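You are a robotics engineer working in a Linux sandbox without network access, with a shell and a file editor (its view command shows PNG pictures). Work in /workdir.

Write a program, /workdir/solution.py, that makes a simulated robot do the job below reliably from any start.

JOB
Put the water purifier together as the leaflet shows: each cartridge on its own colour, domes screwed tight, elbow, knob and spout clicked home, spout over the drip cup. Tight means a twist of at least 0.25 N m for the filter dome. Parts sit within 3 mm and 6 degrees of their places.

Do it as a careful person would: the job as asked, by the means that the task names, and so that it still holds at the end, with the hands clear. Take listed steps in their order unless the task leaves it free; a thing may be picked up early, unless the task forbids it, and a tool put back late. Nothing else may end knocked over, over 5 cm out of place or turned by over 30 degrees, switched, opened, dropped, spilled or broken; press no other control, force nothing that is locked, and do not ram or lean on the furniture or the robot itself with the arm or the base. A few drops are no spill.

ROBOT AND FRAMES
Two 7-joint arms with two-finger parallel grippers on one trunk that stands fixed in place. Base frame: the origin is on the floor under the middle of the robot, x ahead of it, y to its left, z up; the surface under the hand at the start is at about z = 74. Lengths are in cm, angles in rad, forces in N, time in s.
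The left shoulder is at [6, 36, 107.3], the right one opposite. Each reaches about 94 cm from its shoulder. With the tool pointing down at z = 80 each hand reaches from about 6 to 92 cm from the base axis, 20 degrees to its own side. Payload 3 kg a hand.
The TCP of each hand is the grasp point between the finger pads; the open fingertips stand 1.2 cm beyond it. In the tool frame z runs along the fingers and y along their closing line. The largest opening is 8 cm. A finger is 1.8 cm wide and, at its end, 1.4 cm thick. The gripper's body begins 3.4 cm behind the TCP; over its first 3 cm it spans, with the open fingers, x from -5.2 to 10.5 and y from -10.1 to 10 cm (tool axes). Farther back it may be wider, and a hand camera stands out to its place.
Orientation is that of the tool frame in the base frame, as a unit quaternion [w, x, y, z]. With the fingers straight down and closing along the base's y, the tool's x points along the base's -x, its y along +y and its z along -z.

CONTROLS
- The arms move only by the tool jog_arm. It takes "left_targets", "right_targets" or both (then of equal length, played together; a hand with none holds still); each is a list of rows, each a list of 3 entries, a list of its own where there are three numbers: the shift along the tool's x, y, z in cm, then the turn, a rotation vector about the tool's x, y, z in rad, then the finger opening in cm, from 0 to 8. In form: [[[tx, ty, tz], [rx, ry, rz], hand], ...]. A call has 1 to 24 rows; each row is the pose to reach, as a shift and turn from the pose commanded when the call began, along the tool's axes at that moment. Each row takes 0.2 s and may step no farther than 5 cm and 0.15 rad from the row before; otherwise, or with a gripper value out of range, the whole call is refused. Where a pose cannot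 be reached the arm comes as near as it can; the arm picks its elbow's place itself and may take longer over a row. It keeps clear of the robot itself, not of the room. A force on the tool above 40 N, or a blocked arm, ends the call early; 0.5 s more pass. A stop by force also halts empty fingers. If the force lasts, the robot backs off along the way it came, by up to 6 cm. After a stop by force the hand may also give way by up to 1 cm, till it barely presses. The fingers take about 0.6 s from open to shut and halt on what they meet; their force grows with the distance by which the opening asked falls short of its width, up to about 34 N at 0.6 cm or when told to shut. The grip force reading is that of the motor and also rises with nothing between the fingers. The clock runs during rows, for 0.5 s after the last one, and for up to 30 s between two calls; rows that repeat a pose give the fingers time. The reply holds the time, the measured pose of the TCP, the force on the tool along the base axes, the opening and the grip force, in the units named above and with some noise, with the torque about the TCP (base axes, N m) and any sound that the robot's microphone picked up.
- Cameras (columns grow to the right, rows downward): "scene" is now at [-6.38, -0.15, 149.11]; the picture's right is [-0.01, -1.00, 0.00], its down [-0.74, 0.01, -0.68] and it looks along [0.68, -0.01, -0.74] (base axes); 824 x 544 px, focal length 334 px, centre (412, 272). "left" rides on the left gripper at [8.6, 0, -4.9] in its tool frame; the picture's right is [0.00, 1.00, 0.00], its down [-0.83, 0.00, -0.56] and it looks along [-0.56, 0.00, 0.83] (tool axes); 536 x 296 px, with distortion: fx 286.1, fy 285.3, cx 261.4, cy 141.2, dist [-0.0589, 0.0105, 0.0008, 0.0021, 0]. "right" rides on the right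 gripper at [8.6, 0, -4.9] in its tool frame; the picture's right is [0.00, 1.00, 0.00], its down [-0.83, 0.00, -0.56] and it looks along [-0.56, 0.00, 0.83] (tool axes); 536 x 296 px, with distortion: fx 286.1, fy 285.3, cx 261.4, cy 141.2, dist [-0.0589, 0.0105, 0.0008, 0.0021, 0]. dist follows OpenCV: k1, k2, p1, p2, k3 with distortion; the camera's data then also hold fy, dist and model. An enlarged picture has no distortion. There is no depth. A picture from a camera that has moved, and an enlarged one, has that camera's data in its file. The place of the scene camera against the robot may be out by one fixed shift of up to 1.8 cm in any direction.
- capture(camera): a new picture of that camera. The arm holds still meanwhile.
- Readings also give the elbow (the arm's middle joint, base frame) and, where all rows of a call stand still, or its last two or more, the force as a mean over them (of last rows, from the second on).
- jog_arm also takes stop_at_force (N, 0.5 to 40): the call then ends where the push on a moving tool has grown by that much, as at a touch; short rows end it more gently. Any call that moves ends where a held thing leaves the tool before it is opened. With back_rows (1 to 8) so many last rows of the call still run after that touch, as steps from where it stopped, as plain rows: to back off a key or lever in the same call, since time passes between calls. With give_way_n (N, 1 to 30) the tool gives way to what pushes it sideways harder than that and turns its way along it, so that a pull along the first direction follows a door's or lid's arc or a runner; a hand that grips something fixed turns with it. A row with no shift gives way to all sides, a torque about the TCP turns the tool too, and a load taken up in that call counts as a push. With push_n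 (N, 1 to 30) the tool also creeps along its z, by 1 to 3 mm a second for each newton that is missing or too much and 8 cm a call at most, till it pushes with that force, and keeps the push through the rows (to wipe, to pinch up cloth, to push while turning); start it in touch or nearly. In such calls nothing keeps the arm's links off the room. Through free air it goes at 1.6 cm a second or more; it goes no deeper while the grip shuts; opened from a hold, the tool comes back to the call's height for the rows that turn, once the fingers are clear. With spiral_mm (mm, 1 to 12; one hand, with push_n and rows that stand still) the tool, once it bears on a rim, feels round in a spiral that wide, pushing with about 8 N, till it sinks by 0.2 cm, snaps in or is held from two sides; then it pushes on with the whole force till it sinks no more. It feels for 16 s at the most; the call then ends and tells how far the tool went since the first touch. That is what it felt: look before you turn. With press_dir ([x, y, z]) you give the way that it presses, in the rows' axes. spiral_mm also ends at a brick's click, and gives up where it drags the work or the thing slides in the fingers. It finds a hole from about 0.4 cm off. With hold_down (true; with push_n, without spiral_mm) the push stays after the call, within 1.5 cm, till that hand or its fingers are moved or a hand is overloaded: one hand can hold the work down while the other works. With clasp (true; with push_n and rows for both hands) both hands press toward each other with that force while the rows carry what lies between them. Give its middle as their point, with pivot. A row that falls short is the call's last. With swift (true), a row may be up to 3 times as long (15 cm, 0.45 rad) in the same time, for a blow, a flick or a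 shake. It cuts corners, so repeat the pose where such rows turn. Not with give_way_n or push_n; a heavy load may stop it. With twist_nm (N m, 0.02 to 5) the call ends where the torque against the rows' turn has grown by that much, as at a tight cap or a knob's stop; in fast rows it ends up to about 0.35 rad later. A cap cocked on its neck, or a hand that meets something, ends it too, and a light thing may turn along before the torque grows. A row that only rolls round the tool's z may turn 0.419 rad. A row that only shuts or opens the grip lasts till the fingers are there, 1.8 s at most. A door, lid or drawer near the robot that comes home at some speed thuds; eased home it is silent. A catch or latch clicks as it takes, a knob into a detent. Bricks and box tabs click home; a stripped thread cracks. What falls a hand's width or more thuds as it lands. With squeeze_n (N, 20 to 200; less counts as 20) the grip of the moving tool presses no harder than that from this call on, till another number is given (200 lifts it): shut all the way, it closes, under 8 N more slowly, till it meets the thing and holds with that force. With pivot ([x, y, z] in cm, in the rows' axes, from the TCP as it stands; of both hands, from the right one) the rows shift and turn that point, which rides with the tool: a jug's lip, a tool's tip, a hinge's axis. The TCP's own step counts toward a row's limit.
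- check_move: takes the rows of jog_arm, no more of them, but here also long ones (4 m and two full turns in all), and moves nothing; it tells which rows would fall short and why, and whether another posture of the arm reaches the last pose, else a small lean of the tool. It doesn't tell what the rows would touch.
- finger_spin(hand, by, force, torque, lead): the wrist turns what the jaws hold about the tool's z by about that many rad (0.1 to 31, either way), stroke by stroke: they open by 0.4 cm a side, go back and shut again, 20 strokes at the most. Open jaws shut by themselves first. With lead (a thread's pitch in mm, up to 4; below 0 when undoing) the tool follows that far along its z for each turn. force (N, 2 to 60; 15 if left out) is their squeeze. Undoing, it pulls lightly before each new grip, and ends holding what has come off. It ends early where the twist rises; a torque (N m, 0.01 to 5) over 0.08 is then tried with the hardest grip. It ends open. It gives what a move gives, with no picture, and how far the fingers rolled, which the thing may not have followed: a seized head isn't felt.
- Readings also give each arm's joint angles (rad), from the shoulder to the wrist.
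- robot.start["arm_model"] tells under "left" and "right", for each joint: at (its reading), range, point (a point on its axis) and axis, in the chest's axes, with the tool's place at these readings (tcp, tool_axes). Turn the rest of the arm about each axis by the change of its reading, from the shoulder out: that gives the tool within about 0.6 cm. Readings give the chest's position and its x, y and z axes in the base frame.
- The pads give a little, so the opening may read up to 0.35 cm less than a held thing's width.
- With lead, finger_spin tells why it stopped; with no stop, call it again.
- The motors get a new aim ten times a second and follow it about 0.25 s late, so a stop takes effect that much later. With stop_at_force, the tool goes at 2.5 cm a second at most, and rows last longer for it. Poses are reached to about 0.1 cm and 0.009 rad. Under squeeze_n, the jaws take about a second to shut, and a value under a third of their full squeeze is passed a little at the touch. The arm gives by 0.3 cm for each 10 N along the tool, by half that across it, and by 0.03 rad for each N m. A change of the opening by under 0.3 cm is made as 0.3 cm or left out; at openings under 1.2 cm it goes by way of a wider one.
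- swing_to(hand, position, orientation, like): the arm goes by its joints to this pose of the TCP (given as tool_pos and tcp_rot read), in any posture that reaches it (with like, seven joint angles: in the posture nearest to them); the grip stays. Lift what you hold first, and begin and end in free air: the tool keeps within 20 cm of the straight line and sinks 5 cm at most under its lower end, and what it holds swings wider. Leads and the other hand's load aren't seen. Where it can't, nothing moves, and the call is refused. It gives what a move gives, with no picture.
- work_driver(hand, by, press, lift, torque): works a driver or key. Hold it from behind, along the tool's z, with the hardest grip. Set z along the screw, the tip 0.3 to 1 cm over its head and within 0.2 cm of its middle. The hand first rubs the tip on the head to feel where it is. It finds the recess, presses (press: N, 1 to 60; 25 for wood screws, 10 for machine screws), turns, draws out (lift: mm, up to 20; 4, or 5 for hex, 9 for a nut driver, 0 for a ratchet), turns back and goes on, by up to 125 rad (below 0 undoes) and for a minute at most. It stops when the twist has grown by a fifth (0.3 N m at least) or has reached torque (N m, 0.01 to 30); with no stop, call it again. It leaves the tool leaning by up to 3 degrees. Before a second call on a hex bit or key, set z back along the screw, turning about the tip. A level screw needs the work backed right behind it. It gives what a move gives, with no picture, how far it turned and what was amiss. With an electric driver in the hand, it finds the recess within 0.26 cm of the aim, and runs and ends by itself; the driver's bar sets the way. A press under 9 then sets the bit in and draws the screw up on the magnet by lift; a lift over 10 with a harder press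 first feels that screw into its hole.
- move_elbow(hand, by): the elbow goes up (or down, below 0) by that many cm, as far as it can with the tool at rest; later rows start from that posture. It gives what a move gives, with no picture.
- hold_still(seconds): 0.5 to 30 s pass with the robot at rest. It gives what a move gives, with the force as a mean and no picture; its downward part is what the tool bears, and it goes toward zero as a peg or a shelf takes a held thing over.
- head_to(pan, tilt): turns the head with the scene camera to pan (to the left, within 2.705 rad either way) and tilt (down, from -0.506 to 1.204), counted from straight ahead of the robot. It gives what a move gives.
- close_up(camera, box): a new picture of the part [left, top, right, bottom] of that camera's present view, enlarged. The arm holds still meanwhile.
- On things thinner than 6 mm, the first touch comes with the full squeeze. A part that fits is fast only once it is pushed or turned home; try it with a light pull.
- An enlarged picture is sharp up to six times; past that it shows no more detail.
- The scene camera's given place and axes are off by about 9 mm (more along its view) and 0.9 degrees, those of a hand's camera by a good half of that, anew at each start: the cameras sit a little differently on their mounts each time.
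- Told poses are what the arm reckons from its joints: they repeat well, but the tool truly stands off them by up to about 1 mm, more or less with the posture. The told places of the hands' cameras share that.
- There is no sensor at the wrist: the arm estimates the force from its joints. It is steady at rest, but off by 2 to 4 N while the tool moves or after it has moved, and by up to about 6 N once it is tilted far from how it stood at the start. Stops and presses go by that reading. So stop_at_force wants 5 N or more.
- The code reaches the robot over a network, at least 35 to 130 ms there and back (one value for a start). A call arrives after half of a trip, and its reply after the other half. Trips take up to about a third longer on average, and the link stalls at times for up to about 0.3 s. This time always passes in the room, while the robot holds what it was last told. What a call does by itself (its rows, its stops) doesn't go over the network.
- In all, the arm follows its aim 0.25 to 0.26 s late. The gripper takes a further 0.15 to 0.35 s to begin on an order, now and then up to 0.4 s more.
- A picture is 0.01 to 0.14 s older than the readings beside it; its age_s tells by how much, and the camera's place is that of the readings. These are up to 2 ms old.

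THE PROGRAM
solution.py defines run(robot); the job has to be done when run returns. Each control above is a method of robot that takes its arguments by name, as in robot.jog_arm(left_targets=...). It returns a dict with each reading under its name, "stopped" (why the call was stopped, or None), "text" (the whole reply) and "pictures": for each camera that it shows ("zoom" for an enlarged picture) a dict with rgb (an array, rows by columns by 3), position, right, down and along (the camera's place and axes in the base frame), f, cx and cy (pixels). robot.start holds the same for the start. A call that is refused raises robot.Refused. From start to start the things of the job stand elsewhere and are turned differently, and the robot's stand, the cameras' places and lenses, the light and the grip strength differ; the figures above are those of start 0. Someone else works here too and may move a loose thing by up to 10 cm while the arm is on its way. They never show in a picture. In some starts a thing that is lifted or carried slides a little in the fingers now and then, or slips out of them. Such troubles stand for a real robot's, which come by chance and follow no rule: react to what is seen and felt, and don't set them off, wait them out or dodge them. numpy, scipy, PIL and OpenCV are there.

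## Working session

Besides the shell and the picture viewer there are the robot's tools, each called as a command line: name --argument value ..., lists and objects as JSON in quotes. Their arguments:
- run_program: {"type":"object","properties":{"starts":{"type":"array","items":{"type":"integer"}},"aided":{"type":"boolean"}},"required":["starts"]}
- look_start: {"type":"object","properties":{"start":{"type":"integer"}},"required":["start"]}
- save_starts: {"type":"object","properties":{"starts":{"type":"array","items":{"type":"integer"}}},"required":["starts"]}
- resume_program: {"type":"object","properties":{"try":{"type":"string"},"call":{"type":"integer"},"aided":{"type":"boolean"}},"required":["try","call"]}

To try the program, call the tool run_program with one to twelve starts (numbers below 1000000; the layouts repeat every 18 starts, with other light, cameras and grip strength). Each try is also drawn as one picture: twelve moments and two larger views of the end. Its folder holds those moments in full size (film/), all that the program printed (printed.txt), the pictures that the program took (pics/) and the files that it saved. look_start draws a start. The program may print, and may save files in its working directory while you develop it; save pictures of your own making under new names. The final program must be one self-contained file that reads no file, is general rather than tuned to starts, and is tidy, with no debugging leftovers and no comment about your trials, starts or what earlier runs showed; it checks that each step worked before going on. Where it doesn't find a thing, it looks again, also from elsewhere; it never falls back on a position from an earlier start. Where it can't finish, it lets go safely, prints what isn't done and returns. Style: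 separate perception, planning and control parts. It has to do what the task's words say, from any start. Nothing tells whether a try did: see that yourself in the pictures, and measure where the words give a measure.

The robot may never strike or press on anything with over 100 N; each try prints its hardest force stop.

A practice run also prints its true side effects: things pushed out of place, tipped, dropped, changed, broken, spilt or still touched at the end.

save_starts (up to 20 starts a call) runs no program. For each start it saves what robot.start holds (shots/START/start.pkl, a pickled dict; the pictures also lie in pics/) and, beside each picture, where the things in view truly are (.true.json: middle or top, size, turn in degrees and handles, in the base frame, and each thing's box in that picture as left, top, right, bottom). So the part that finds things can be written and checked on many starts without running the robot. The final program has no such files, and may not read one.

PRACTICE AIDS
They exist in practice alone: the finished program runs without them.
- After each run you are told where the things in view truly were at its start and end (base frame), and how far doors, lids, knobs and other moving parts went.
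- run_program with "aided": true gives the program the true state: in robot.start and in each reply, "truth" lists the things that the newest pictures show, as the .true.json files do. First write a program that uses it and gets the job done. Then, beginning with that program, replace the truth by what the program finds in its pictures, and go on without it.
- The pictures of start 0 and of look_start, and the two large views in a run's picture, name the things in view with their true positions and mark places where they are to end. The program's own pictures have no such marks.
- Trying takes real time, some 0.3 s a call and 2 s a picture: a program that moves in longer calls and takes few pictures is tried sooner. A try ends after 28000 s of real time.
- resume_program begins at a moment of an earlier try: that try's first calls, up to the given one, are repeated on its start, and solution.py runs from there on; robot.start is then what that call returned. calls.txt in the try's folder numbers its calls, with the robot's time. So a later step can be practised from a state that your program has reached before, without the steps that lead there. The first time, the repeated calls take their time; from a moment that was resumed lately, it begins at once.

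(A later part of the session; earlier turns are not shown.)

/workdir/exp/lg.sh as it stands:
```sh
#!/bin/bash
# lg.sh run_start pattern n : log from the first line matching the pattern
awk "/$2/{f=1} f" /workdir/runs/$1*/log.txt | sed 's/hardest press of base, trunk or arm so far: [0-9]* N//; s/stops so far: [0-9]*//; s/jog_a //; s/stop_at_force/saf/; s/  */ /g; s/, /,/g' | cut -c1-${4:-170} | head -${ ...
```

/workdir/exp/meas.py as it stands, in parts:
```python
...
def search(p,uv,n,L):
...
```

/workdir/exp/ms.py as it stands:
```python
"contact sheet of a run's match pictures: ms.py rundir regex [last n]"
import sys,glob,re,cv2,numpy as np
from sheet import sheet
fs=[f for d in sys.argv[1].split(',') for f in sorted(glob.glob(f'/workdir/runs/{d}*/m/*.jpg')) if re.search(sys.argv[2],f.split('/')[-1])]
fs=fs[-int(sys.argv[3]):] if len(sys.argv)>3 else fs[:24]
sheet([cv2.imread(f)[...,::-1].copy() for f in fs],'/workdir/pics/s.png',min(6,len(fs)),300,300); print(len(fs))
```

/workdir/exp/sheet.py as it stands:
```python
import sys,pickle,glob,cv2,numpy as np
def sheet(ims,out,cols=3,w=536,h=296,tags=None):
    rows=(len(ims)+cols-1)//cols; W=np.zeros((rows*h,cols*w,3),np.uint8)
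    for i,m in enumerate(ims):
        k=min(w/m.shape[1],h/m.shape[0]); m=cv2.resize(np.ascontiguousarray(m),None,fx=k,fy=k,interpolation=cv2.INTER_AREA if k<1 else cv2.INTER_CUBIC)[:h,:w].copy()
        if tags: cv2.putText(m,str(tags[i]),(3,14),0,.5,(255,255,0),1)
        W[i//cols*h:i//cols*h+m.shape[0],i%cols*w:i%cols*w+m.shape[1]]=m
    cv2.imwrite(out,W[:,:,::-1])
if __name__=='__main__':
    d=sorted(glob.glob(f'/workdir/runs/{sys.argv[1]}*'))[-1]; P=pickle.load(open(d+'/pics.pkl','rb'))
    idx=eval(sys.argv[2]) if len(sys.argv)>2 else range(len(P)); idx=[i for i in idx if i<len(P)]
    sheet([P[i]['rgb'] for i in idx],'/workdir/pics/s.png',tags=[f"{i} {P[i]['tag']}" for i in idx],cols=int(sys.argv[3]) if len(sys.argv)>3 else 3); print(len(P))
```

run_program --starts '[59,60,64,68]' --aided true

```text
start 59: the program ran to its end; ended at 1600 s after 865 calls; force stops 0; side effects: none; picture: runs/028_start59/film.png
truly, at the start (base frame, cm): purifier base middle [56.9, -22.4, 77.1], turned -85.0 degrees; sealing ring middle [37.8, -9.2, 75.7], turned -89.0 degrees; sediment cartridge middle [42.1, 11.0, 78.2], turned 77.0 degrees; cartridge stopper middle [44.0, -43.9, 75.3], turned -85.0 degrees; sealing ring middle [37.9, -16.7, 75.7], turned -89.0 degrees; carbon cartridge middle [50.1, 6.9, 78.2], turned 69.0 degrees; cartridge stopper middle [31.4, -31.9, 75.3], turned -29.0 degrees; sealing ring middle [38.1, -24.2, 75.7], turned -89.0 degrees; mineral cartridge middle [30.7, 2.5, 78.2], turned -99.0 degrees; cartridge stopper middle [50.2, -45.9, 75.3], turned -68.0 degrees; drip cup middle [56.8, -57.3, 74.9], turned -20.0 degrees; drip grid middle [47.3, -55.5, 75.1], turned 67.0 degrees; filter dome middle [66.0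, -55.0, 76.7], turned 177.0 degrees; filter dome middle [57.2, -47.2, 80.2], turned -72.0 degrees; filter dome middle [74.2, -48.4, 76.7], turned -162.0 degrees; hose elbow middle [42.2, -1.3, 75.0], turned -34.0 degrees
truly, at the end (base frame, cm): purifier base middle [56.2, -23.7, 77.1], turned -88.0 degrees; sediment cartridge middle [60.3, -13.5, 82.8], turned 35.0 degrees; carbon cartridge middle [60.8, -23.5, 82.8], turned 28.0 degrees; mineral cartridge middle [61.3, -33.4, 82.8], turned 153.0 degrees; drip cup middle [51.1, -27.9, 77.7], turned 55.0 degrees; drip grid middle [51.0, -27.9, 79.1], turned 153.0 degrees; filter dome middle [60.8, -23.5, 83.5], turned 171.0 degrees; filter dome middle [60.4, -13.5, 83.5], turned 127.0 degrees; filter dome middle [61.2, -33.5, 83.5], turned -64.0 degrees; hose elbow middle [50.5, -11.5, 79.3], turned -87.0 degrees; curved spout middle [51.3, -32.3, 83.2], turned -86.0 degrees; tap knob middle [50.8, -19.4, 78.2], turned -46.0 degrees
Setback: the filter dome is not home.
Setback: the filter dome is not where it was.
Setback: the filter dome is not where it was.
The purifier is put together.
4292 s, cpu 164, 437 MB pics 329

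start 60: the program ran to its end; ended at 1581 s after 852 calls; force stops 0; side effects: none; picture: runs/028_start60/film.png
truly, at the start (base frame, cm): purifier base middle [61.9, -27.6, 77.1], turned -87.0 degrees; sealing ring middle [45.3, -10.8, 75.7], turned -100.0 degrees; sediment cartridge middle [70.9, 5.5, 78.2], turned -59.0 degrees; cartridge stopper middle [31.0, -43.8, 75.3], turned -32.0 degrees; sealing ring middle [44.0, -18.2, 75.7], turned -100.0 degrees; carbon cartridge middle [60.8, -1.8, 78.2], turned -97.0 degrees; cartridge stopper middle [33.4, -37.8, 75.3], turned 59.0 degrees; sealing ring middle [42.8, -25.6, 75.7], turned -100.0 degrees; mineral cartridge middle [50.4, -1.7, 78.2], turned 36.0 degrees; cartridge stopper middle [64.8, -52.0, 75.3], turned 85.0 degrees; drip cup middle [48.4, -55.3, 74.9], turned 7.0 degrees; drip grid middle [37.5, -58.5, 75.1], turned -99.0 degrees; filter dome middle [50.1, -47.2, 80.2], turned -103.0 degrees; filter dome middle [57.4, -51.0, 80.2], turned -113.0 degrees; filter dome middle [74.3, -58.4, 76.7], turned -10.0 degrees; hose elbow middle [78.8, 2.0, 75.0], turned -92.0 degrees
truly, at the end (base frame, cm): purifier base middle [61.7, -27.4, 77.1], turned -87.0 degrees; sediment cartridge middle [65.6, -17.2, 82.8], turned 150.0 degrees; carbon cartridge middle [66.2, -27.1, 82.8], turned -120.0 degrees; mineral cartridge middle [66.8, -37.1, 82.8], turned 26.0 degrees; drip cup middle [56.7, -31.8, 77.7], turned 72.0 degrees; drip grid middle [56.6, -31.8, 79.1], turned 7.0 degrees; filter dome middle [66.3, -27.1, 83.5], turned 109.0 degrees; filter dome middle [65.7, -17.2, 83.5], turned 113.0 degrees; filter dome middle [66.9, -37.1, 83.5], turned -34.0 degrees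; hose elbow middle [55.8, -15.4, 79.3], turned -87.0 degrees; curved spout middle [56.9, -36.2, 83.2], turned -86.0 degrees; tap knob middle [56.2, -23.2, 78.2], turned 10.0 degrees
Setback: the right hand did not get where it should (stopped in row 4 (right hand): the held thing left the tool; the commanded pose is now the measured one).
Setback: no place to look from.
The purifier is put together.
3814 s, cpu 195, 481 MB pics 324

start 64: the program ran to its end; ended at 1605 s after 888 calls; force stops 0; side effects: none; picture: runs/028_start64/film.png
truly, at the start (base frame, cm): purifier base middle [59.5, -18.9, 77.1], turned -90.0 degrees; sealing ring middle [37.3, -4.0, 75.7], turned -89.0 degrees; sediment cartridge middle [35.6, 3.5, 78.2], turned -80.0 degrees; cartridge stopper middle [30.4, -23.6, 75.3], turned -119.0 degrees; sealing ring middle [37.4, -11.5, 75.7], turned -89.0 degrees; carbon cartridge middle [45.6, 4.3, 78.2], turned -43.0 degrees; cartridge stopper middle [39.2, -42.7, 75.9], turned 92.0 degrees; sealing ring middle [37.5, -19.0, 75.7], turned -89.0 degrees; mineral cartridge middle [33.7, 14.9, 78.2], turned 78.0 degrees; cartridge stopper middle [28.4, -38.9, 75.3], turned 35.0 degrees; drip cup middle [49.1, -51.8, 74.9], turned 70.0 degrees; drip grid middle [60.3, -40.5, 75.1], turned 135.0 degrees; filter dome middle [49.0, -42.7, 76.7], turned 82.0 degrees; filter dome middle [62.2, -51.6, 76.7], turned -54.0 degrees; filter dome middle [75.8, -43.3, 76.7], turned -21.0 degrees; hose elbow middle [68.2, 14.4, 75.0], turned 69.0 degrees
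truly, at the end (base frame, cm): purifier base middle [59.3, -18.8, 77.1], turned -90.0 degrees; sediment cartridge middle [63.9, -8.8, 82.8], turned -125.0 degrees; carbon cartridge middle [63.9, -18.9, 82.8], turned -100.0 degrees; mineral cartridge middle [63.9, -28.8, 82.8], turned 15.0 degrees; drip cup middle [54.2, -22.9, 77.7], turned 174.0 degrees; drip grid middle [54.2, -22.9, 79.1], turned 75.0 degrees; filter dome middle [63.9, -8.8, 83.5], turned -22.0 degrees; filter dome middle [64.0, -28.8, 83.5], turned 54.0 degrees; filter dome middle [63.9, -18.8, 83.5], turned -9.0 degrees; hose elbow middle [54.1, -6.4, 79.3], turned -89.0 degrees; curved spout middle [54.0, -27.3, 83.2], turned -87.0 degrees; tap knob middle [54.1, -14.3, 78.2], turned 7.0 degrees
Setback: the filter dome has moved.
Setback: the filter dome has moved.
The purifier is put together.
3952 s, cpu 205, 455 MB pics 335

start 68: the program ran to its end; ended at 1627 s after 939 calls; force stops 0; side effects: none; picture: runs/028_start68/film.png
truly, at the start (base frame, cm): purifier base middle [60.3, -23.7, 77.1], turned -92.0 degrees; sealing ring middle [41.6, -8.2, 75.7], turned -99.0 degrees; sediment cartridge middle [46.9, 4.9, 78.2], turned -107.0 degrees; cartridge stopper middle [44.8, -30.8, 75.2], turned 77.0 degrees; sealing ring middle [40.4, -15.6, 75.7], turned -99.0 degrees; carbon cartridge middle [58.1, -1.2, 78.2], turned -8.0 degrees; cartridge stopper middle [32.6, -16.6, 75.3], turned -4.0 degrees; sealing ring middle [39.2, -23.0, 75.7], turned -99.0 degrees; mineral cartridge middle [49.1, 11.6, 78.2], turned 112.0 degrees; cartridge stopper middle [63.0, -44.4, 75.3], turned -166.0 degrees; drip cup middle [29.1, -54.6, 74.9], turned -14.0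 degrees; drip grid middle [36.0, -55.2, 75.1], turned -99.0 degrees; filter dome middle [44.0, -52.7, 76.7], turned -31.0 degrees; filter dome middle [54.7, -55.3, 76.7], turned -161.0 degrees; filter dome middle [71.7, -51.7, 76.7], turned 125.0 degrees; hose elbow middle [56.0, 8.2, 75.0], turned -36.0 degrees
truly, at the end (base frame, cm): purifier base middle [59.9, -23.5, 77.1], turned -92.0 degrees; sealing ring middle [64.9, -13.7, 77.0], turned -130.0 degrees; sediment cartridge middle [64.7, -13.7, 82.8], turned -120.0 degrees; sealing ring middle [64.5, -23.8, 77.0], turned -163.0 degrees; carbon cartridge middle [64.4, -23.7, 82.8], turned -31.0 degrees; sealing ring middle [64.1, -33.6, 77.0], turned -161.0 degrees; mineral cartridge middle [64.0, -33.6, 82.8], turned 8.0 degrees; drip cup middle [54.4, -27.3, 77.7], turned 12.0 degrees; drip grid middle [54.5, -27.2, 79.1], turned -2.0 degrees; filter dome middle [64.1, -33.7, 83.5], turned -58.0 degrees; filter dome middle [64.9, -13.7, 84.1], turned -63.0 degrees; filter dome middle [64.5, -23.7, 83.5], turned -126.0 degrees; hose elbow middle [55.2, -10.9, 79.3], turned -92.0 degrees; curved spout middle [54.3, -31.7, 83.2], turned -91.0 degrees; tap knob middle [54.9, -18.8, 78.2], turned 141.0 degrees
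Setback: the knob is not home.
The purifier is put together.
3840 s, cpu 208, 437 MB pics 353
```

```bash
cd /workdir; for s in 59 60 64 68; do echo == $s; grep -E "finge|SETBACK|^ *[0-9]+ (home|check|there)" runs/028_start$s/log.txt | grep -v "home True left -*0.[01]" | sed "s/hardest press of base, trunk or arm so far: [0-9]* N//; s/{'by.*lead': //; s/  */ /g" | cut -c1-220; done
```

```text
== 59
 470 home True left -0.39
1204 finge r 3.0} [60.43, -12.09, 89.01] F [1.7, 1.8, -1.2] w 6.78 fingers rolled: 19.024 strokes: 7
1353 finge r 3.0} [60.39, -12.03, 88.88] F [0.1, 0.3, -0.4] w 6.69 fingers rolled: 3.421 strokes: 4 stopped: the twist at the wrist rose to the torque asked for
1353 home True left -0.85
2000 finge r 3.0} [62.14, -21.97, 89.43] F [4.5, 2.0, -5.0] w 7.95 stopped: the force on the tool changed by as much as was asked; the commanded pose is now the measured one fingers rolled: 8.936 strokes: 6
2334 finge r 3.0} [60.92, -23.58, 86.97] F [-0.2, 0.2, 0.1] w 8.01 fingers rolled: 7.871 strokes: 5
2574 finge r 3.0} [60.89, -23.57, 86.82] F [-1.1, 0.7, 0.0] w 6.66 fingers rolled: 10.664 strokes: 6 stopped: the twist at the wrist rose to the torque asked for
2574 home True left -2.90
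2589 check #177 filter dome 0.30 sh0.88 sn0.54 e3455385 [60.83, -23.28, 83.44] tilt 3 moved [-0.38, -1.36, -0.06, 2.38, -0.81, -1.99]
2589 there 0.05
2589 SETBACK the filter dome is not home
2637 check #188 orange cartridge 0.49 sh0.89 sn0.70 e7637889 [61.34, -33.45, 82.89] tilt 0 moved [0.25, 0.14, -0.0, 0.16, -0.28, 104.94]
2637 there 0.40
2740 finge r 3.0} [60.81, -23.59, 88.39] F [0.3, 0.5, -2.2] w 6.69 fingers rolled: 0.017 strokes: 2 stopped: the twist at the wrist rose to the torque asked for
2740 home True left -1.35
2764 SETBACK the filter dome is not where it was
2813 SETBACK the filter dome is not where it was
3296 finge r 3.0} [61.23, -33.62, 89.18] F [1.1, 0.9, 1.5] w 6.69 fingers rolled: 19.024 strokes: 7
3457 finge r 3.0} [61.24, -33.59, 89.03] F [0.9, 2.1, -0.4] w 6.61 fingers rolled: 3.194 strokes: 4 stopped: the twist at the wrist rose to the torque asked for
3457 home True left -0.75
== 60
 413 home True left -0.20
 452 SETBACK the right hand did not get where it should (stopped in row 4 (right hand): the held thing left the tool; the commanded pose is now the measured one)
 852 SETBACK no place to look from
1640 finge r 3.0} [65.75, -17.29, 88.74] F [0.2, -1.0, -0.1] w 6.63 fingers rolled: 18.85 strokes: 7
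1762 finge r 3.0} [65.73, -17.21, 88.59] F [0.4, -0.4, -1.2] w 6.61 fingers rolled: 3.316 strokes: 4 stopped: the twist at the wrist rose to the torque asked for
1762 home True left -1.14
2141 finge r 3.0} [66.32, -27.16, 88.69] F [-0.5, -1.3, -0.3] w 6.73 fingers rolled: 18.85 strokes: 7
2255 finge r 3.0} [66.36, -27.3, 88.57] F [0.1, -1.1, 0.3] w 6.61 fingers rolled: 2.478 strokes: 3 stopped: the twist at the wrist rose to the torque asked for
2255 home True left -1.10
2837 finge r 3.0} [66.96, -37.12, 88.75] F [-0.7, -0.1, -0.2] w 6.57 fingers rolled: 18.675 strokes: 7
2961 finge r 3.0} [66.94, -37.12, 88.6] F [0.0, 0.0, 1.3] w 6.58 fingers rolled: 3.194 strokes: 4 stopped: the twist at the wrist rose to the torque asked for
2961 home True left -1.08
== 64
1368 finge r 3.0} [63.86, -8.73, 88.6] F [0.5, 1.4, 0.1] w 6.78 fingers rolled: 19.199 strokes: 7
1520 finge r 3.0} [63.83, -8.82, 88.46] F [0.0, -0.5, -0.2] w 6.77 fingers rolled: 3.386 strokes: 4 stopped: the twist at the wrist rose to the torque asked for
1520 home True left -1.20
2087 finge r 3.0} [63.97, -18.76, 88.61] F [-0.1, 1.2, 0.5] w 6.67 fingers rolled: 19.199 strokes: 7
2208 finge r 3.0} [63.9, -18.73, 88.49] F [0.4, 0.0, 0.2] w 6.59 fingers rolled: 2.356 strokes: 3 stopped: the twist at the wrist rose to the torque asked for
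2208 home True left -1.23
2247 SETBACK the filter dome has moved
2418 SETBACK the filter dome has moved
2909 finge r 3.0} [63.98, -28.76, 88.63] F [0.1, 1.3, 0.7] w 6.58 fingers rolled: 19.024 strokes: 7
3011 finge r 3.0} [63.97, -28.73, 88.53] F [-0.7, 0.4, 0.0] w 6.64 fingers rolled: 2.461 strokes: 3 stopped: the twist at the wrist rose to the torque asked for
3011 home True left -1.24
== 68
 524 home True left -0.35
1461 finge r 3.0} [64.98, -13.81, 89.08] F [2.1, 0.4, 0.4] w 6.74 fingers rolled: 9.669 strokes: 6 stopped: the twist at the wrist rose to the torque asked for
1461 home True left -0.59
1941 finge r 3.0} [64.67, -23.81, 88.9] F [2.6, 1.0, 0.5] w 6.71 fingers rolled: 18.85 strokes: 7
2088 finge r 3.0} [64.6, -23.89, 88.87] F [2.5, 1.4, 0.7] w 6.71 fingers rolled: 3.316 strokes: 4 stopped: the twist at the wrist rose to the torque asked for
2088 home True left -0.86
2592 finge r 3.0} [64.36, -33.84, 88.9] F [2.3, 0.4, 0.0] w 6.67 fingers rolled: 18.675 strokes: 7
2737 finge r 3.0} [64.37, -33.81, 88.75] F [2.9, 0.5, 0.8] w 6.74 fingers rolled: 3.142 strokes: 4 stopped: the twist at the wrist rose to the torque asked for
2737 home True left -0.98
2914 home False left 0.05
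2926 SETBACK the knob is not home
2964 check #260 filter dome 0.34 sh0.86 sn0.76 e5445585 [64.9, -13.71, 84.05] tilt 0 moved [-0.06, 0.08, 0.55, 0.05, 0.08, 0.7]
2964 there 0.24
3824 check #351 knob 0.44 sh1.00 sn0.41 e7867768 [55.03, -18.52, 78.03] tilt 12 moved [0.4, 0.12, -0.15, 9.72, -6.23, -8.24]
3824 there 0.25
3833 check #353 filter dome 0.44 sh0.85 sn0.75 e7775685 [64.9, -13.72, 84.04] tilt 0 moved [0.16, -0.04, 0.54, 0.1, 0.08, -1.26]
3833 there 0.25
```

View /workdir/runs/028_start68/film.png

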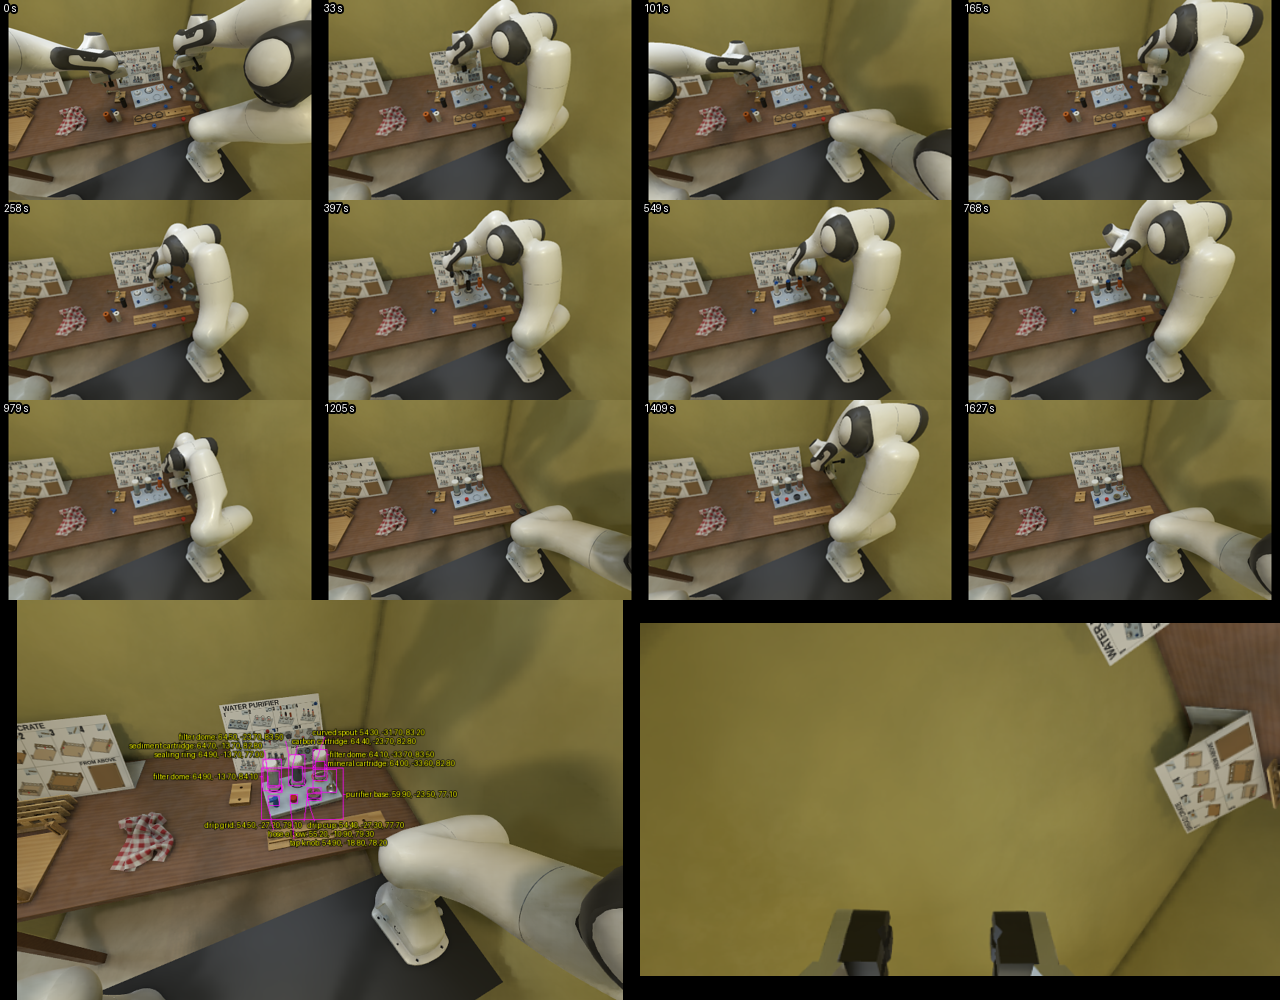

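```bash
cd /workdir && grep -E "PLAN|home|in hand|left |glance.*(stopper|cartr)" runs/028_start68/log.txt | sed 's/  */ /g; s/, /,/g' | cut -c1-150 | sed -n '16,75p'
```

```text
 461 PLAN white cartridge | white cartridge 1.0 right grip 0 lean 1 goal clock 268.6
 465 glance #90 white cartridge 0.68 sh1.00 sn0.77 e9787889 [46.84,4.85,78.37] tilt 1 moved [-0.07,-0.1,0.12,-0.34,-0.48,-0.01]
 468 glance #91 white cartridge 0.46 sh1.00 sn0.90 e8675769 [46.84,4.85,78.31] tilt 1 moved [-0.07,-0.09,0.05,-0.24,-0.73,-0.01]
 482 in hand #92 white cartridge 0.52 sh0.59 sn0.89 e8999599 [0.09,-0.02,3.07] tilt 180 moved [0.09,-0.02,0.02,0.34,-0.04,0.0]
 498 in hand #95 white cartridge 0.52 sh0.57 sn0.90 e7899898 [0.08,-0.03,3.02] tilt 179 moved [-0.01,-0.01,-0.05,0.25,-0.29,0.0]
 512 left 0.08 [0.01 0.04]
 524 home True left -0.35
 531 glance #97 white cartridge 0.60 sh1.00 sn0.73 e7798787 [64.97,-13.81,82.93] tilt 1 moved [-0.1,-0.01,0.08,0.37,-0.42,-0.0]
 541 PLAN black cartridge | black cartridge 0.8 right grip 0 lean 0 goal clock 304.8
 545 glance #101 black cartridge 0.74 sh1.00 sn0.85 e8898798 [58.12,-1.2,78.3] tilt 1 moved [0.02,0.01,0.08,1.05,0.1,0.0]
 548 glance #102 black cartridge 0.77 sh1.00 sn0.92 e9698999 [58.1,-1.2,78.19] tilt 1 moved [-0.0,-0.0,-0.04,0.39,0.18,0.0]
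 561 in hand #103 black cartridge 0.51 sh0.59 sn0.87 e8799996 [0.04,-0.02,3.1] tilt 179 moved [0.04,-0.02,0.05,0.02,-0.58,-0.0]
 572 in hand #106 black cartridge 0.50 sh0.74 sn0.75 e9547896 [0.13,-0.06,3.45] tilt 175 moved [0.09,-0.03,0.35,-0.54,-4.45,0.99]
 587 left -0.12 [-0.01 0.06]
 587 home True left -0.12
 594 glance #108 black cartridge 0.62 sh1.00 sn0.93 e9779879 [64.75,-23.85,82.82] tilt 1 moved [-0.03,-0.03,-0.03,1.2,-0.42,-0.0]
 605 PLAN orange cartridge | orange cartridge 1.0 right grip 0 lean 1 goal clock 336.6
 608 glance #112 orange cartridge 0.77 sh1.00 sn0.83 e9898998 [49.19,11.53,78.3] tilt 0 moved [0.09,0.01,0.06,0.09,-0.17,0.0]
 611 glance #113 orange cartridge 0.79 sh1.00 sn0.92 e9797999 [49.14,11.55,78.21] tilt 0 moved [0.03,0.03,-0.04,0.07,-0.08,0.0]
 624 in hand #114 orange cartridge 0.60 sh0.59 sn0.90 e9899999 [0.04,-0.02,3.09] tilt 179 moved [0.04,-0.02,0.04,0.2,-0.64,0.0]
 638 in hand #117 orange cartridge 0.61 sh0.59 sn0.92 e9897999 [-0.01,-0.01,3.02] tilt 179 moved [-0.05,0.01,-0.07,0.04,-0.16,0.0]
 649 left 0.01 [0.1 0.02]
 649 home True left 0.01
 656 glance #119 orange cartridge 0.73 sh1.00 sn0.85 e9897999 [64.54,-33.76,82.83] tilt 1 moved [0.1,0.03,-0.02,1.33,-0.53,0.0]
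 677 PLAN stopper | stopper 1.4 right grip 0 lean 0 goal clock 370.1
 684 glance #123 stopper 0.78 sh1.00 sn0.83 e9999989 [63.01,-44.41,75.27] tilt 1 moved [-0.01,-0.02,-0.01,1.33,-0.32,-0.0]
 688 glance #124 stopper 0.64 sh1.00 sn0.94 e9979969 [63.0,-44.42,75.23] tilt 1 moved [-0.02,-0.02,-0.05,0.79,-0.17,0.0]
 700 in hand #125 stopper 0.26 sh0.65 sn0.91 e9688929 [0.04,-0.02,1.5] tilt 180 moved [0.04,-0.02,0.06,-0.07,0.29,-0.0]
 709 in hand #128 stopper 0.52 sh0.78 sn0.75 e7667789 [-0.8,-0.06,2.5] tilt 167 moved [-0.84,-0.04,1.0,0.61,12.28,-0.18]
 719 left 0.15 [ 0.02 -0.07]
 739 home True left 0.10
 748 glance #130 stopper 0.53 sh1.00 sn0.51 e7338699 [65.1,-13.71,87.56] tilt 6 moved [0.02,0.08,0.15,3.47,-5.4,0.34]
 765 PLAN stopper | stopper 2.0 right grip 1 lean 21 goal clock 408.9
 771 glance #134 stopper 0.80 sh1.00 sn0.89 e9999999 [32.54,-16.65,75.34] tilt 1 moved [-0.02,-0.01,0.02,0.39,-1.86,-0.01]
 776 glance #135 stopper 0.80 sh1.00 sn0.89 e9999999 [32.5,-16.69,75.35] tilt 0 moved [-0.06,-0.05,0.04,-0.35,-0.58,-0.01]
 788 in hand #136 stopper 0.44 sh0.66 sn0.78 e9999859 [-0.51,-0.01,1.73] tilt 160 moved [0.06,-0.01,0.16,0.03,-0.28,0.01]
 798 in hand #139 stopper 0.52 sh0.66 sn0.62 e9978979 [-0.52,-0.03,1.77] tilt 160 moved [-0.01,-0.02,0.04,-0.07,0.08,-0.02]
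 809 left 0.44 [0.06 0. ]
 835 home True left -0.16
 842 glance #141 stopper 0.84 sh1.00 sn0.71 e9999999 [64.74,-23.88,87.42] tilt 0 moved [-0.06,-0.08,0.01,-0.16,-0.22,-0.0]
 861 PLAN stopper | stopper 13.3 right grip 10 lean 16 ([40.2,9.4,75.5],None) clock 447.3
 867 glance #145 stopper 0.81 sh1.00 sn0.91 e9899899 [44.76,-30.79,75.23] tilt 128 moved [-0.03,0.03,0.01,-0.36,-0.22,-0.33]
 871 glance #146 stopper 0.78 sh1.00 sn0.88 e9999989 [44.71,-30.77,75.24] tilt 128 moved [-0.08,0.05,0.03,-0.07,-0.07,-0.03]
 883 in hand #147 stopper 0.53 sh0.62 sn0.94 e9998889 [0.0,0.02,0.36] tilt 68 moved [-0.02,0.02,-0.01,-0.02,-0.31,-0.04]
 897 in hand #149 stopper 0.52 sh0.62 sn0.88 e9988979 [0.03,0.01,0.34] tilt 68 moved [0.02,-0.01,-0.02,-0.01,0.36,-0.03]
 903 left -0.04 [-0.03 0.02]
 930 PLAN stopper | stopper 7.7 right grip 6 lean 45 ([40.6,9.2,75.0],None) clock 482.8
 938 glance #153 stopper 0.78 sh1.00 sn0.97 e9999899 [40.44,9.31,75.24] tilt 127 moved [0.02,-0.03,0.04,-0.21,-0.46,-0.31]
 942 glance #154 stopper 0.85 sh1.00 sn0.97 e9999899 [40.38,9.31,75.27] tilt 127 moved [-0.04,-0.02,0.07,-0.24,-0.62,-0.38]
 955 in hand #155 stopper 0.65 sh0.69 sn0.87 e8999999 [-0.04,-0.0,0.35] tilt 98 moved [0.11,-0.0,0.02,0.01,0.02,-0.1]
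 975 in hand #157 stopper 0.52 sh0.68 sn0.84 e9866989 [-0.07,0.0,0.36] tilt 99 moved [-0.02,0.0,0.02,-0.03,-0.94,0.21]
 981 left -0.08 [-0.02 0.01]
 996 PLAN stopper | stopper 1.7 right grip 2 lean 22 goal clock 518.3
 998 glance #161 stopper 0.73 sh1.00 sn0.91 e8979799 [40.53,8.95,75.16] tilt 42 moved [0.03,-0.01,-0.06,-0.09,-0.18,-0.99]
1002 glance #162 stopper 0.79 sh1.00 sn1.00 e8989899 [40.53,8.89,75.26] tilt 42 moved [0.03,-0.07,0.04,-0.49,0.2,-0.47]
1013 in hand #163 stopper 0.67 sh0.91 sn0.89 e9988897 [0.67,-0.01,1.72] tilt 160 moved [0.1,-0.01,0.15,-0.52,0.45,0.19]
1028 in hand #166 stopper 0.37 sh0.85 sn0.86 e9977939 [0.61,0.02,1.68] tilt 160 moved [-0.07,0.03,-0.04,-0.13,-0.12,0.05]
1037 left 0.45 [ 0.07 -0.04]
1065 home True left -0.07
1073 glance #168 stopper 0.46 sh0.97 sn0.89 e8979758 [64.36,-33.73,87.3] tilt 0 moved [-0.05,-0.01,-0.11,0.16,0.06,0.01]
```

```bash
cd /workdir && exp/lg.sh 028_start59 "^1[5-9][0-9][0-9] PLAN.*goal" 42 200
```

```text
(no output)
```

```bash
cd /workdir && cat > exp/lt.sh <<'E'
#!/bin/bash
# lt.sh run t0 t1 [width] : log lines between two times
awk -v a=$2 -v b=$3 '$1+0>=a && $1+0<=b' /workdir/runs/$1*/log.txt | sed "s/hardest press of base, trunk or arm so far: [0-9]* N//; s/stops so far: [0-9]*//; s/jog_a //; s/stop_at_force/saf/; s/  */ /g; s/, /,/g; s/the force on the tool changed by as much as was asked/FORCE/; s/; the commanded pose is now the measured one//; s/ (right hand)//; s/ (left hand)//; s/purifier //; s/filter //" | cut -c1-${4:-170}
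E
chmod +x exp/lt.sh; grep -n "PLAN filter" runs/028_start68/log.txt runs/028_start59/log.txt | cut -c1-130; exp/lt.sh 028_start68 1215 1480
```

```text
runs/028_start68/log.txt:428:1104 PLAN filter dome | filter dome 8.4 right grip 8 lean 34  ([44.9, 3.9, 74.0], None) clock 562.9
runs/028_start68/log.txt:453:1206 PLAN filter dome | filter dome 0.9 right grip 0 lean 0  goal clock 612.6
runs/028_start68/log.txt:484:1495 PLAN filter dome | filter dome 11.4 right grip 12 lean 0  ([49.3, -0.5, 76.8], None) clock 705.1
runs/028_start68/log.txt:505:1571 PLAN filter dome | filter dome 6.0 right grip 4 lean 55  ([66.5, -52.2, 74.0], None) clock 745.6
runs/028_start68/log.txt:528:1656 PLAN filter dome | filter dome 0.7 right grip 0 lean 0  goal clock 787.6
runs/028_start68/log.txt:560:2112 PLAN filter dome | filter dome 12.0 right grip 12 lean 1  ([44.2, -51.7, 76.8], None) clock 928.
runs/028_start68/log.txt:582:2180 PLAN filter dome | filter dome 6.0 right grip 6 lean 45  ([66.5, -52.2, 74.0], None) clock 968.1
runs/028_start68/log.txt:605:2256 PLAN filter dome | filter dome 0.7 right grip 0 lean 0  goal clock 1006.8
runs/028_start59/log.txt:329: 914 PLAN filter dome | filter dome 0.8 right grip 0 lean 0  goal clock 456.2
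runs/028_start59/log.txt:362:1378 PLAN filter dome | filter dome 7.8 right grip 8 lean 34  ([43.0, 13.3, 74.0], None) clock 596.4
runs/028_start59/log.txt:387:1472 PLAN filter dome | filter dome 0.9 right grip 0 lean 0  goal clock 638.1
runs/028_start59/log.txt:463:2659 PLAN filter dome | filter dome 0.5 right grip 0 lean 0  goal clock 910.1
runs/028_start59/log.txt:541:2857 PLAN filter dome | filter dome 11.4 right grip 11 lean 1  ([38.6, 17.7, 76.8], None) clock 992.8
runs/028_start59/log.txt:564:2923 PLAN filter dome | filter dome 5.8 right grip 6 lean 45  ([43.0, 13.3, 74.0], None) clock 1032.2
runs/028_start59/log.txt:587:2989 PLAN filter dome | filter dome 1.0 right grip 0 lean 0  goal clock 1071.2
1215 r 9 [45.07,3.77,93.42] F [2.2,1.9,0.6] w 7.4 
1216 glance #180 dome 0.51 sh1.00 sn0.77 e8876878 [45.02,3.78,80.16] tilt 0 moved [-0.01,-0.02,-0.01,0.05,-0.02,-0.0]
1218 r 5 [44.99,3.82,88.05] F [2.8,-0.1,0.6] w 7.4 
1219 glance #181 dome 0.29 sh1.00 sn0.79 e5456548 [45.0,3.78,80.14] tilt 0 moved [-0.03,-0.02,-0.02,-0.02,-0.06,-0.0]
1222 r 8 {'saf': 8.0} [45.08,3.79,85.04] F [2.8,1.0,1.4] w 7.4 
1225 r 2 {'squeeze_n': 200} [45.09,3.77,85.05] F [2.4,0.8,0.9] w 5.28 
1228 r 3 [45.09,3.76,86.6] F [3.3,0.6,-1.6] w 5.28 
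1233 r 7 [44.99,3.79,103.31] F [2.9,2.5,-2.2] w 5.28 
1233 in hand #182 dome 0.39 sh0.86 sn0.73 e7997849 [-0.04,-0.02,4.93] tilt 180 moved [-0.04,-0.02,0.03,0.02,0.24,-0.0]
1239 r 7 [64.98,-13.76,103.51] F [2.6,0.5,-0.2] w 5.28 
1240 glance #184 base 0.25 sh0.26 sn0.91 e0988059 [60.26,-23.61,77.03] tilt 0 moved [0.0,-0.04,-0.07,-0.14,-0.08,0.12]
1243 r 2 [65.08,-13.74,101.47] F [1.5,1.0,0.0] w 5.28 
1243 in hand #185 dome 0.40 sh0.86 sn0.71 e6798759 [-0.05,-0.01,4.89] tilt 180 moved [-0.01,0.0,-0.04,0.01,-0.07,0.0]
1244 seat #186 base 0.22 sh0.23 sn0.92 e0998049 [60.26,-23.6,77.1] tilt 0 moved [0.0,-0.03,-0.0,-0.0,-0.0,0.03]
1246 r 1 [65.04,-13.84,100.92] F [2.4,0.4,-1.3] w 5.28 
1259 r 22 {'saf': 8.0} [65.12,-13.78,92.32] F [2.3,1.5,0.0] w 5.28 
1263 r 4 {'saf': 8.0} [65.04,-13.81,90.67] F [1.3,0.5,1.2] w 5.28 
1263 in hand #187 dome 0.34 sh0.86 sn0.61 e5897548 [-0.07,0.0,4.87] tilt 180 moved [-0.02,0.02,-0.03,-0.21,-0.06,0.0]
1264 seat #188 base 0.21 sh0.20 sn0.99 e0988049 [60.24,-23.62,77.1] tilt 0 moved [-0.02,-0.02,-0.0,-0.0,-0.0,0.04]
1269 r 6 {'saf': 8.0} [65.02,-13.87,89.54] F [3.1,1.3,-0.5] w 5.28 
1269 left -0.13 [-0.02 -0.02]
1461 finge r {'by': 24.0,'force': 20.0,'torque': 0.4,'lead': 3.0} [64.98,-13.81,89.08] F [2.1,0.4,0.4] w 6.74 fingers rolled: 9.669 strokes: 6 stopped: the twist at the w
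1461 home True left -0.59
1462 r 2 [64.98,-13.81,89.08] F [2.1,0.3,0.4] w 7.44 
1464 r 3 [64.99,-13.83,90.62] F [2.7,0.6,-0.4] w 7.44 
1465 r 2 [64.98,-13.8,94.43] F [1.8,0.9,0.5] w 7.44 
1466 glance #189 dome 0.38 sh0.84 sn0.55 e7546976 [65.15,-13.71,83.63] tilt 1 moved [0.09,0.06,0.13,-0.39,0.62,-0.0]
```

```bash
cd /workdir/exp && exp=1 python3 ms.py 028_start68 "_(125|128|130|141|168|189|260|353)_(stopper|dome)" ; cd ..; exp/lt.sh 028_start68 700 750
```

```text
12
 700 r 7 [63.0,-44.38,93.42] F [2.2,-0.1,-0.4] w 1.16 
 700 in hand #125 stopper 0.26 sh0.65 sn0.91 e9688929 [0.04,-0.02,1.5] tilt 180 moved [0.04,-0.02,0.06,-0.07,0.29,-0.0]
 706 r 8 [64.98,-13.78,93.42] F [2.0,1.4,0.1] w 1.16 
 707 glance #127 base 0.25 sh0.35 sn0.90 e0987059 [60.25,-23.65,77.09] tilt 0 moved [-0.04,-0.0,-0.01,-0.03,-0.06,0.2]
 709 r 2 [65.07,-13.86,91.45] F [1.4,1.3,0.7] w 1.16 
 709 in hand #128 stopper 0.52 sh0.78 sn0.75 e7667789 [-0.8,-0.06,2.5] tilt 167 moved [-0.84,-0.04,1.0,0.61,12.28,-0.18]
 710 seat #129 base 0.22 sh0.29 sn0.91 e0888039 [60.25,-23.63,77.1] tilt 0 moved [-0.04,0.02,-0.0,-0.0,-0.0,0.03]
 713 r 4 [65.14,-15.08,91.72] F [1.8,1.0,-0.5] w 1.16 
 719 r 11 {'saf': 8.0} [65.13,-15.19,89.83] F [1.8,1.6,4.6] w 1.16 
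 719 left 0.15 [ 0.02 -0.07]
 733 r 13 {'saf': 26.0} [65.26,-15.15,89.74] F [-1.1,0.8,25.1] w 1.16 
 739 r 4 [65.03,-15.13,89.78] F [2.5,0.4,1.8] w 1.16 
 739 home True left 0.10
 744 r 2 [65.07,-15.13,89.78] F [1.8,-0.2,0.3] w 2.76 
 746 r 3 [65.06,-15.1,91.27] F [2.5,0.9,-0.5] w 2.76 
 747 r 1 [65.09,-15.15,93.55] F [2.5,1.2,-0.6] w 2.76 
 748 glance #130 stopper 0.53 sh1.00 sn0.51 e7338699 [65.1,-13.71,87.56] tilt 6 moved [0.02,0.08,0.15,3.47,-5.4,0.34]
```

View /workdir/pics/s.png

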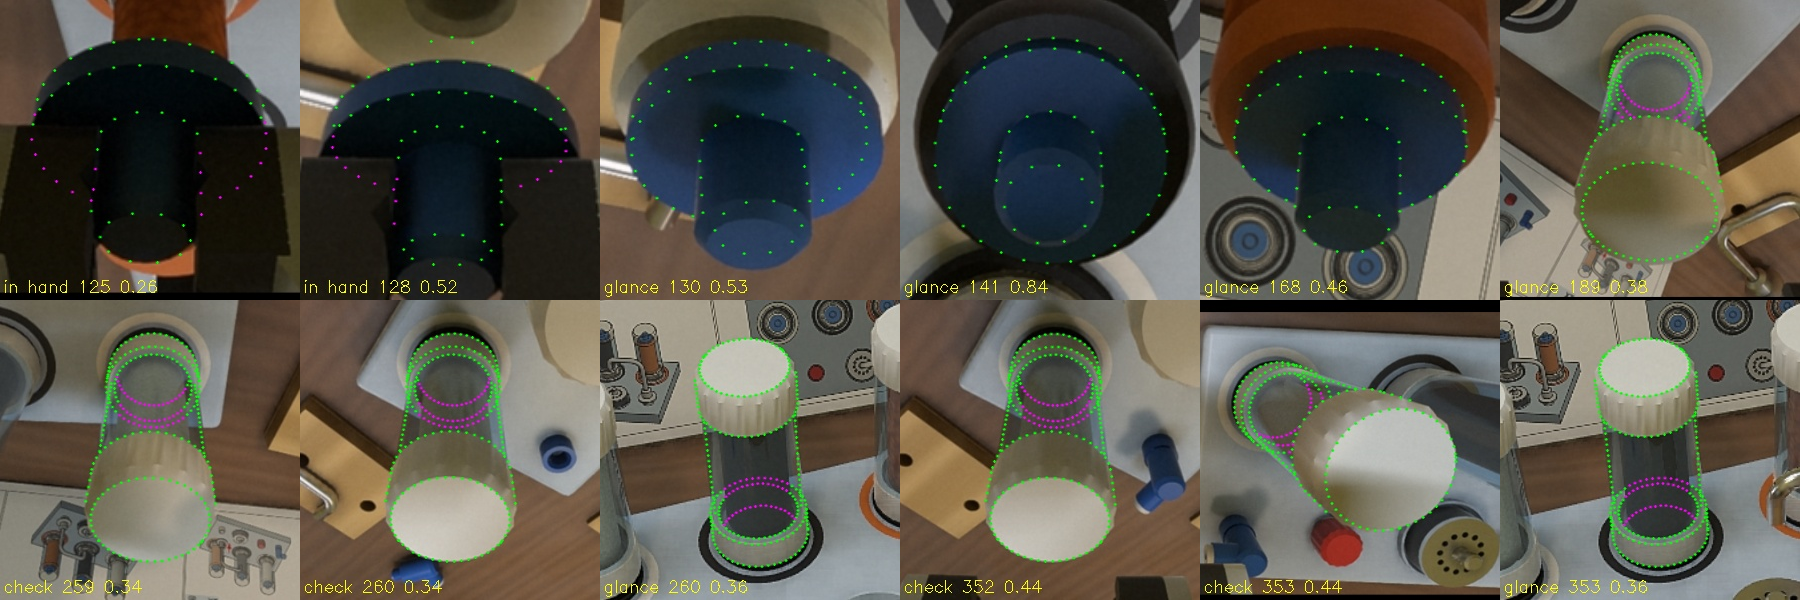

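```bash
cd /workdir; exp/lt.sh 028_start59 1472 2590 230 | grep -v " r [0-9]* \[" | head -32; echo; exp/lt.sh 028_start68 2830 2930
```

```text
1472 PLAN dome | filter dome 0.9 right grip 0 lean 0 goal clock 638.1
1478 glance #166 dome 0.57 sh1.00 sn0.80 e8897869 [42.92,13.51,80.11] tilt 0 moved [-0.05,-0.03,-0.08,-0.16,0.11,-0.0]
1481 glance #167 dome 0.22 sh1.00 sn0.82 e5344448 [42.9,13.57,80.1] tilt 0 moved [-0.07,0.03,-0.09,-0.27,0.01,-0.0]
1484 r 8 {'saf': 8.0} [42.94,13.52,85.06] F [0.8,1.0,1.1] w 7.39 
1487 r 2 {'squeeze_n': 200} [42.92,13.51,85.09] F [0.9,1.7,0.5] w 5.29 
1495 in hand #168 dome 0.30 sh0.82 sn0.73 e7765748 [-0.05,0.01,4.9] tilt 179 moved [-0.05,0.01,-0.0,-0.78,0.09,0.0]
1504 glance #170 base 0.28 sh0.33 sn0.93 e0897959 [56.73,-22.31,77.07] tilt 0 moved [0.02,0.08,-0.03,-0.07,-0.1,0.21]
1507 in hand #171 dome 0.35 sh0.82 sn0.75 e7798746 [-0.1,0.11,4.95] tilt 180 moved [-0.05,0.1,0.06,0.86,0.31,0.34]
1508 seat #172 base 0.28 sh0.28 sn0.93 e0999959 [56.7,-22.25,77.1] tilt 0 moved [-0.01,0.14,0.0,0.0,-0.0,0.07]
1523 r 22 {'saf': 8.0} [61.26,-22.07,92.31] F [0.3,-0.6,-0.9] w 5.29 
1526 r 4 {'saf': 8.0} [61.16,-22.06,90.76] F [0.1,1.2,-0.3] w 5.29 
1527 in hand #173 dome 0.31 sh0.82 sn0.61 e4897448 [-0.12,0.09,4.92] tilt 180 moved [-0.02,-0.02,-0.03,0.24,-0.19,-0.0]
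1528 seat #174 base 0.22 sh0.28 sn0.96 e0998049 [56.72,-22.28,77.1] tilt 0 moved [0.01,-0.03,-0.0,-0.0,-0.0,0.05]
1535 r 6 {'saf': 8.0} [61.27,-22.11,89.6] F [0.0,1.5,-2.5] w 5.29 
1535 left -0.12 [ 0.02 -0.02]
2000 finge r {'by': 24.0,'force': 20.0,'torque': 0.4,'lead': 3.0} [62.14,-21.97,89.43] F [4.5,2.0,-5.0] w 7.95 stopped: FORCE fingers rolled: 8.936 strokes: 6
2334 finge r {'by': 24.0,'force': 20.0,'torque': 0.4,'lead': 3.0} [60.92,-23.58,86.97] F [-0.2,0.2,0.1] w 8.01 fingers rolled: 7.871 strokes: 5
2574 finge r {'by': 24.0,'force': 20.0,'torque': 0.4,'lead': 3.0} [60.89,-23.57,86.82] F [-1.1,0.7,0.0] w 6.66 fingers rolled: 10.664 strokes: 6 stopped: the twist at the wrist rose to the torque asked for
2574 home True left -2.90
2581 glance #175 dome 0.10 sh0.84 sn0.28 e1200276 [61.22,-22.01,83.48] tilt 0 moved [0.02,-0.1,-0.02,-0.13,0.24,0.0]
2589 check #177 dome 0.30 sh0.88 sn0.54 e3455385 [60.83,-23.28,83.44] tilt 3 moved [-0.38,-1.36,-0.06,2.38,-0.81,-1.99]
2589 there 0.05
2589 SETBACK the dome is not home

2840 l 12 {'saf': 8.0} [54.4,-18.54,79.61] F [0.7,-1.4,0.0] w 2.81 stopped in row 12: FORCE; the commanded pose now lies on the row's line,as far along as the tool got
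2840 left 0.46 [ 0.05 -0.09]
2868 l 18 {'saf': 26.0} [54.57,-18.69,79.04] F [6.7,-4.7,18.9] w 2.83 
2876 l 3 [54.53,-18.67,79.13] F [9.0,-10.9,-0.5] w 2.82 
2904 l 17 {'saf': 33.0} [54.53,-18.66,79.05] F [8.4,-10.1,23.4] w 2.82 
2914 l 4 [54.38,-18.45,79.2] F [9.3,-10.4,0.1] w 2.82 
2914 home False left 0.05
2923 l 2 [54.39,-18.45,79.18] F [1.3,0.4,-1.3] w 4.52 
2924 l 3 [54.17,-18.12,80.47] F [1.7,-0.4,-1.8] w 4.52 
2926 l 6 [54.28,-18.47,94.81] F [0.9,0.4,-0.5] w 4.52 
2926 SETBACK the knob is not home
2927 l 1 [54.3,-18.41,94.77] F [1.1,0.1,-0.5] w 4.52 
2928 l 1 [54.3,-18.41,94.76] F [1.1,0.1,-0.6] w 4.52 
```

```bash
cd /workdir; ls runs/028_start59 | head -20; grep -n finger runs/028_start59/calls.txt | cut -c1-250; python3 - <<'E'
import pickle,glob,re,numpy as np
np.set_printoptions(precision=2,suppress=True)
for s in (59,60,64,68):
    last=None; after=False
    for l in open(f'/workdir/runs/028_start{s}/log.txt'):
        m=re.search(r'#(\d+)',l)
        if m:
            last=int(m.group(1))
            if after: print('      after',pickle.load(open(f'/workdir/runs/028_start{s}/v/{last:03d}.pkl','rb'))['q']['right']); after=False
        if ' finge ' in l and not after:
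            after=True; print(s,last,pickle.load(open(f'/workdir/runs/028_start{s}/v/{last:03d}.pkl','rb'))['q']['right'],re.search(r'rolled.*strokes: \d+',l).group(0),end='')
s=pickle.load(open('/workdir/shots/0/start.pkl','rb')); print(np.array(s['arm_model']['right']['range']).T)
E
```

```text
calls.txt
end.pkl
film
film.png
log.txt
m
pics
printed.txt
solution.py
v
world.pkl
361:361 550.2 s finger_spin
362:362 585.4 s finger_spin
420:420 737.8 s finger_spin
421:421 805.4 s finger_spin
422:422 865.5 s finger_spin
474:474 929.4 s finger_spin
599:599 1163.0 s finger_spin
600:600 1197.3 s finger_spin
59 153 [ 0.21  0.36  0.21  2.05 -0.1   0.73 -0.96] rolled: 19.024 strokes: 7      after [ 0.43  0.29 -0.01  2.03 -0.    0.83 -0.51]
59 174 [-0.06  0.3   0.3   2.15 -0.13  0.71 -0.77] rolled: 8.936 strokes: 6      after [ 0.44  0.21 -0.22  2.15  0.06  0.79 -0.47]
59 195 [-0.04  0.27  0.27  2.17 -0.1   0.72 -0.77] rolled: 0.017 strokes: 2      after [-0.04  0.21  0.27  2.15 -0.07  0.78 -0.78]
59 236 [ 0.2   0.25 -0.16  2.21  0.07  0.69 -1.03] rolled: 19.024 strokes: 7      after [ 0.25  0.18 -0.21  2.18  0.06  0.79 -0.66]
60 195 [ 0.2   0.44  0.11  1.9  -0.06  0.81 -0.81] rolled: 18.85 strokes: 7      after [ 0.24  0.37  0.07  1.92 -0.03  0.85 -0.46]
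60 208 [ 0.18  0.39 -0.04  1.99  0.02  0.76 -0.79] rolled: 18.85 strokes: 7      after [ 0.61  0.37 -0.49  1.97  0.23  0.86  1.29]
60 237 [-0.21  0.4   0.2   1.99 -0.11  0.77 -0.64] rolled: 18.675 strokes: 7      after [-0.11  0.33  0.1   1.98 -0.02  0.84 -0.72]
64 158 [ 0.25  0.47  0.21  1.87 -0.13  0.8  -1.09] rolled: 19.199 strokes: 7      after [ 0.4   0.41  0.04  1.85 -0.02  0.88 -0.51]
64 187 [ 0.33  0.38 -0.04  2.01  0.03  0.74 -1.13] rolled: 19.199 strokes: 7      after [ 0.63  0.34 -0.35  1.99  0.15  0.85  0.82]
64 234 [-0.08  0.33  0.21  2.09 -0.11  0.72 -0.84] rolled: 19.024 strokes: 7      after [ 0.69  0.31 -0.59  2.07  0.24  0.83  1.32]
68 188 [ 0.03  0.47  0.35  1.9  -0.21  0.81 -0.9 ] rolled: 9.669 strokes: 6      after [ 0.34  0.38  0.03  1.89 -0.02  0.86 -0.27]
68 217 [ 0.05  0.37  0.16  2.03 -0.09  0.76 -0.84] rolled: 18.85 strokes: 7      after [ 0.14  0.29  0.07  2.02 -0.04  0.81 -0.46]
68 246 [-0.05  0.33  0.09  2.09 -0.06  0.72 -0.5 ] rolled: 18.675 strokes: 7      after [ 0.24  0.27 -0.21  2.07  0.06  0.81 -0.47]
[[-2.86 -1.73 -2.86  0.1  -2.86 -0.58 -3.65]
 [ 2.86  1.73  2.86  3.04  2.86  3.12  2.08]]
```

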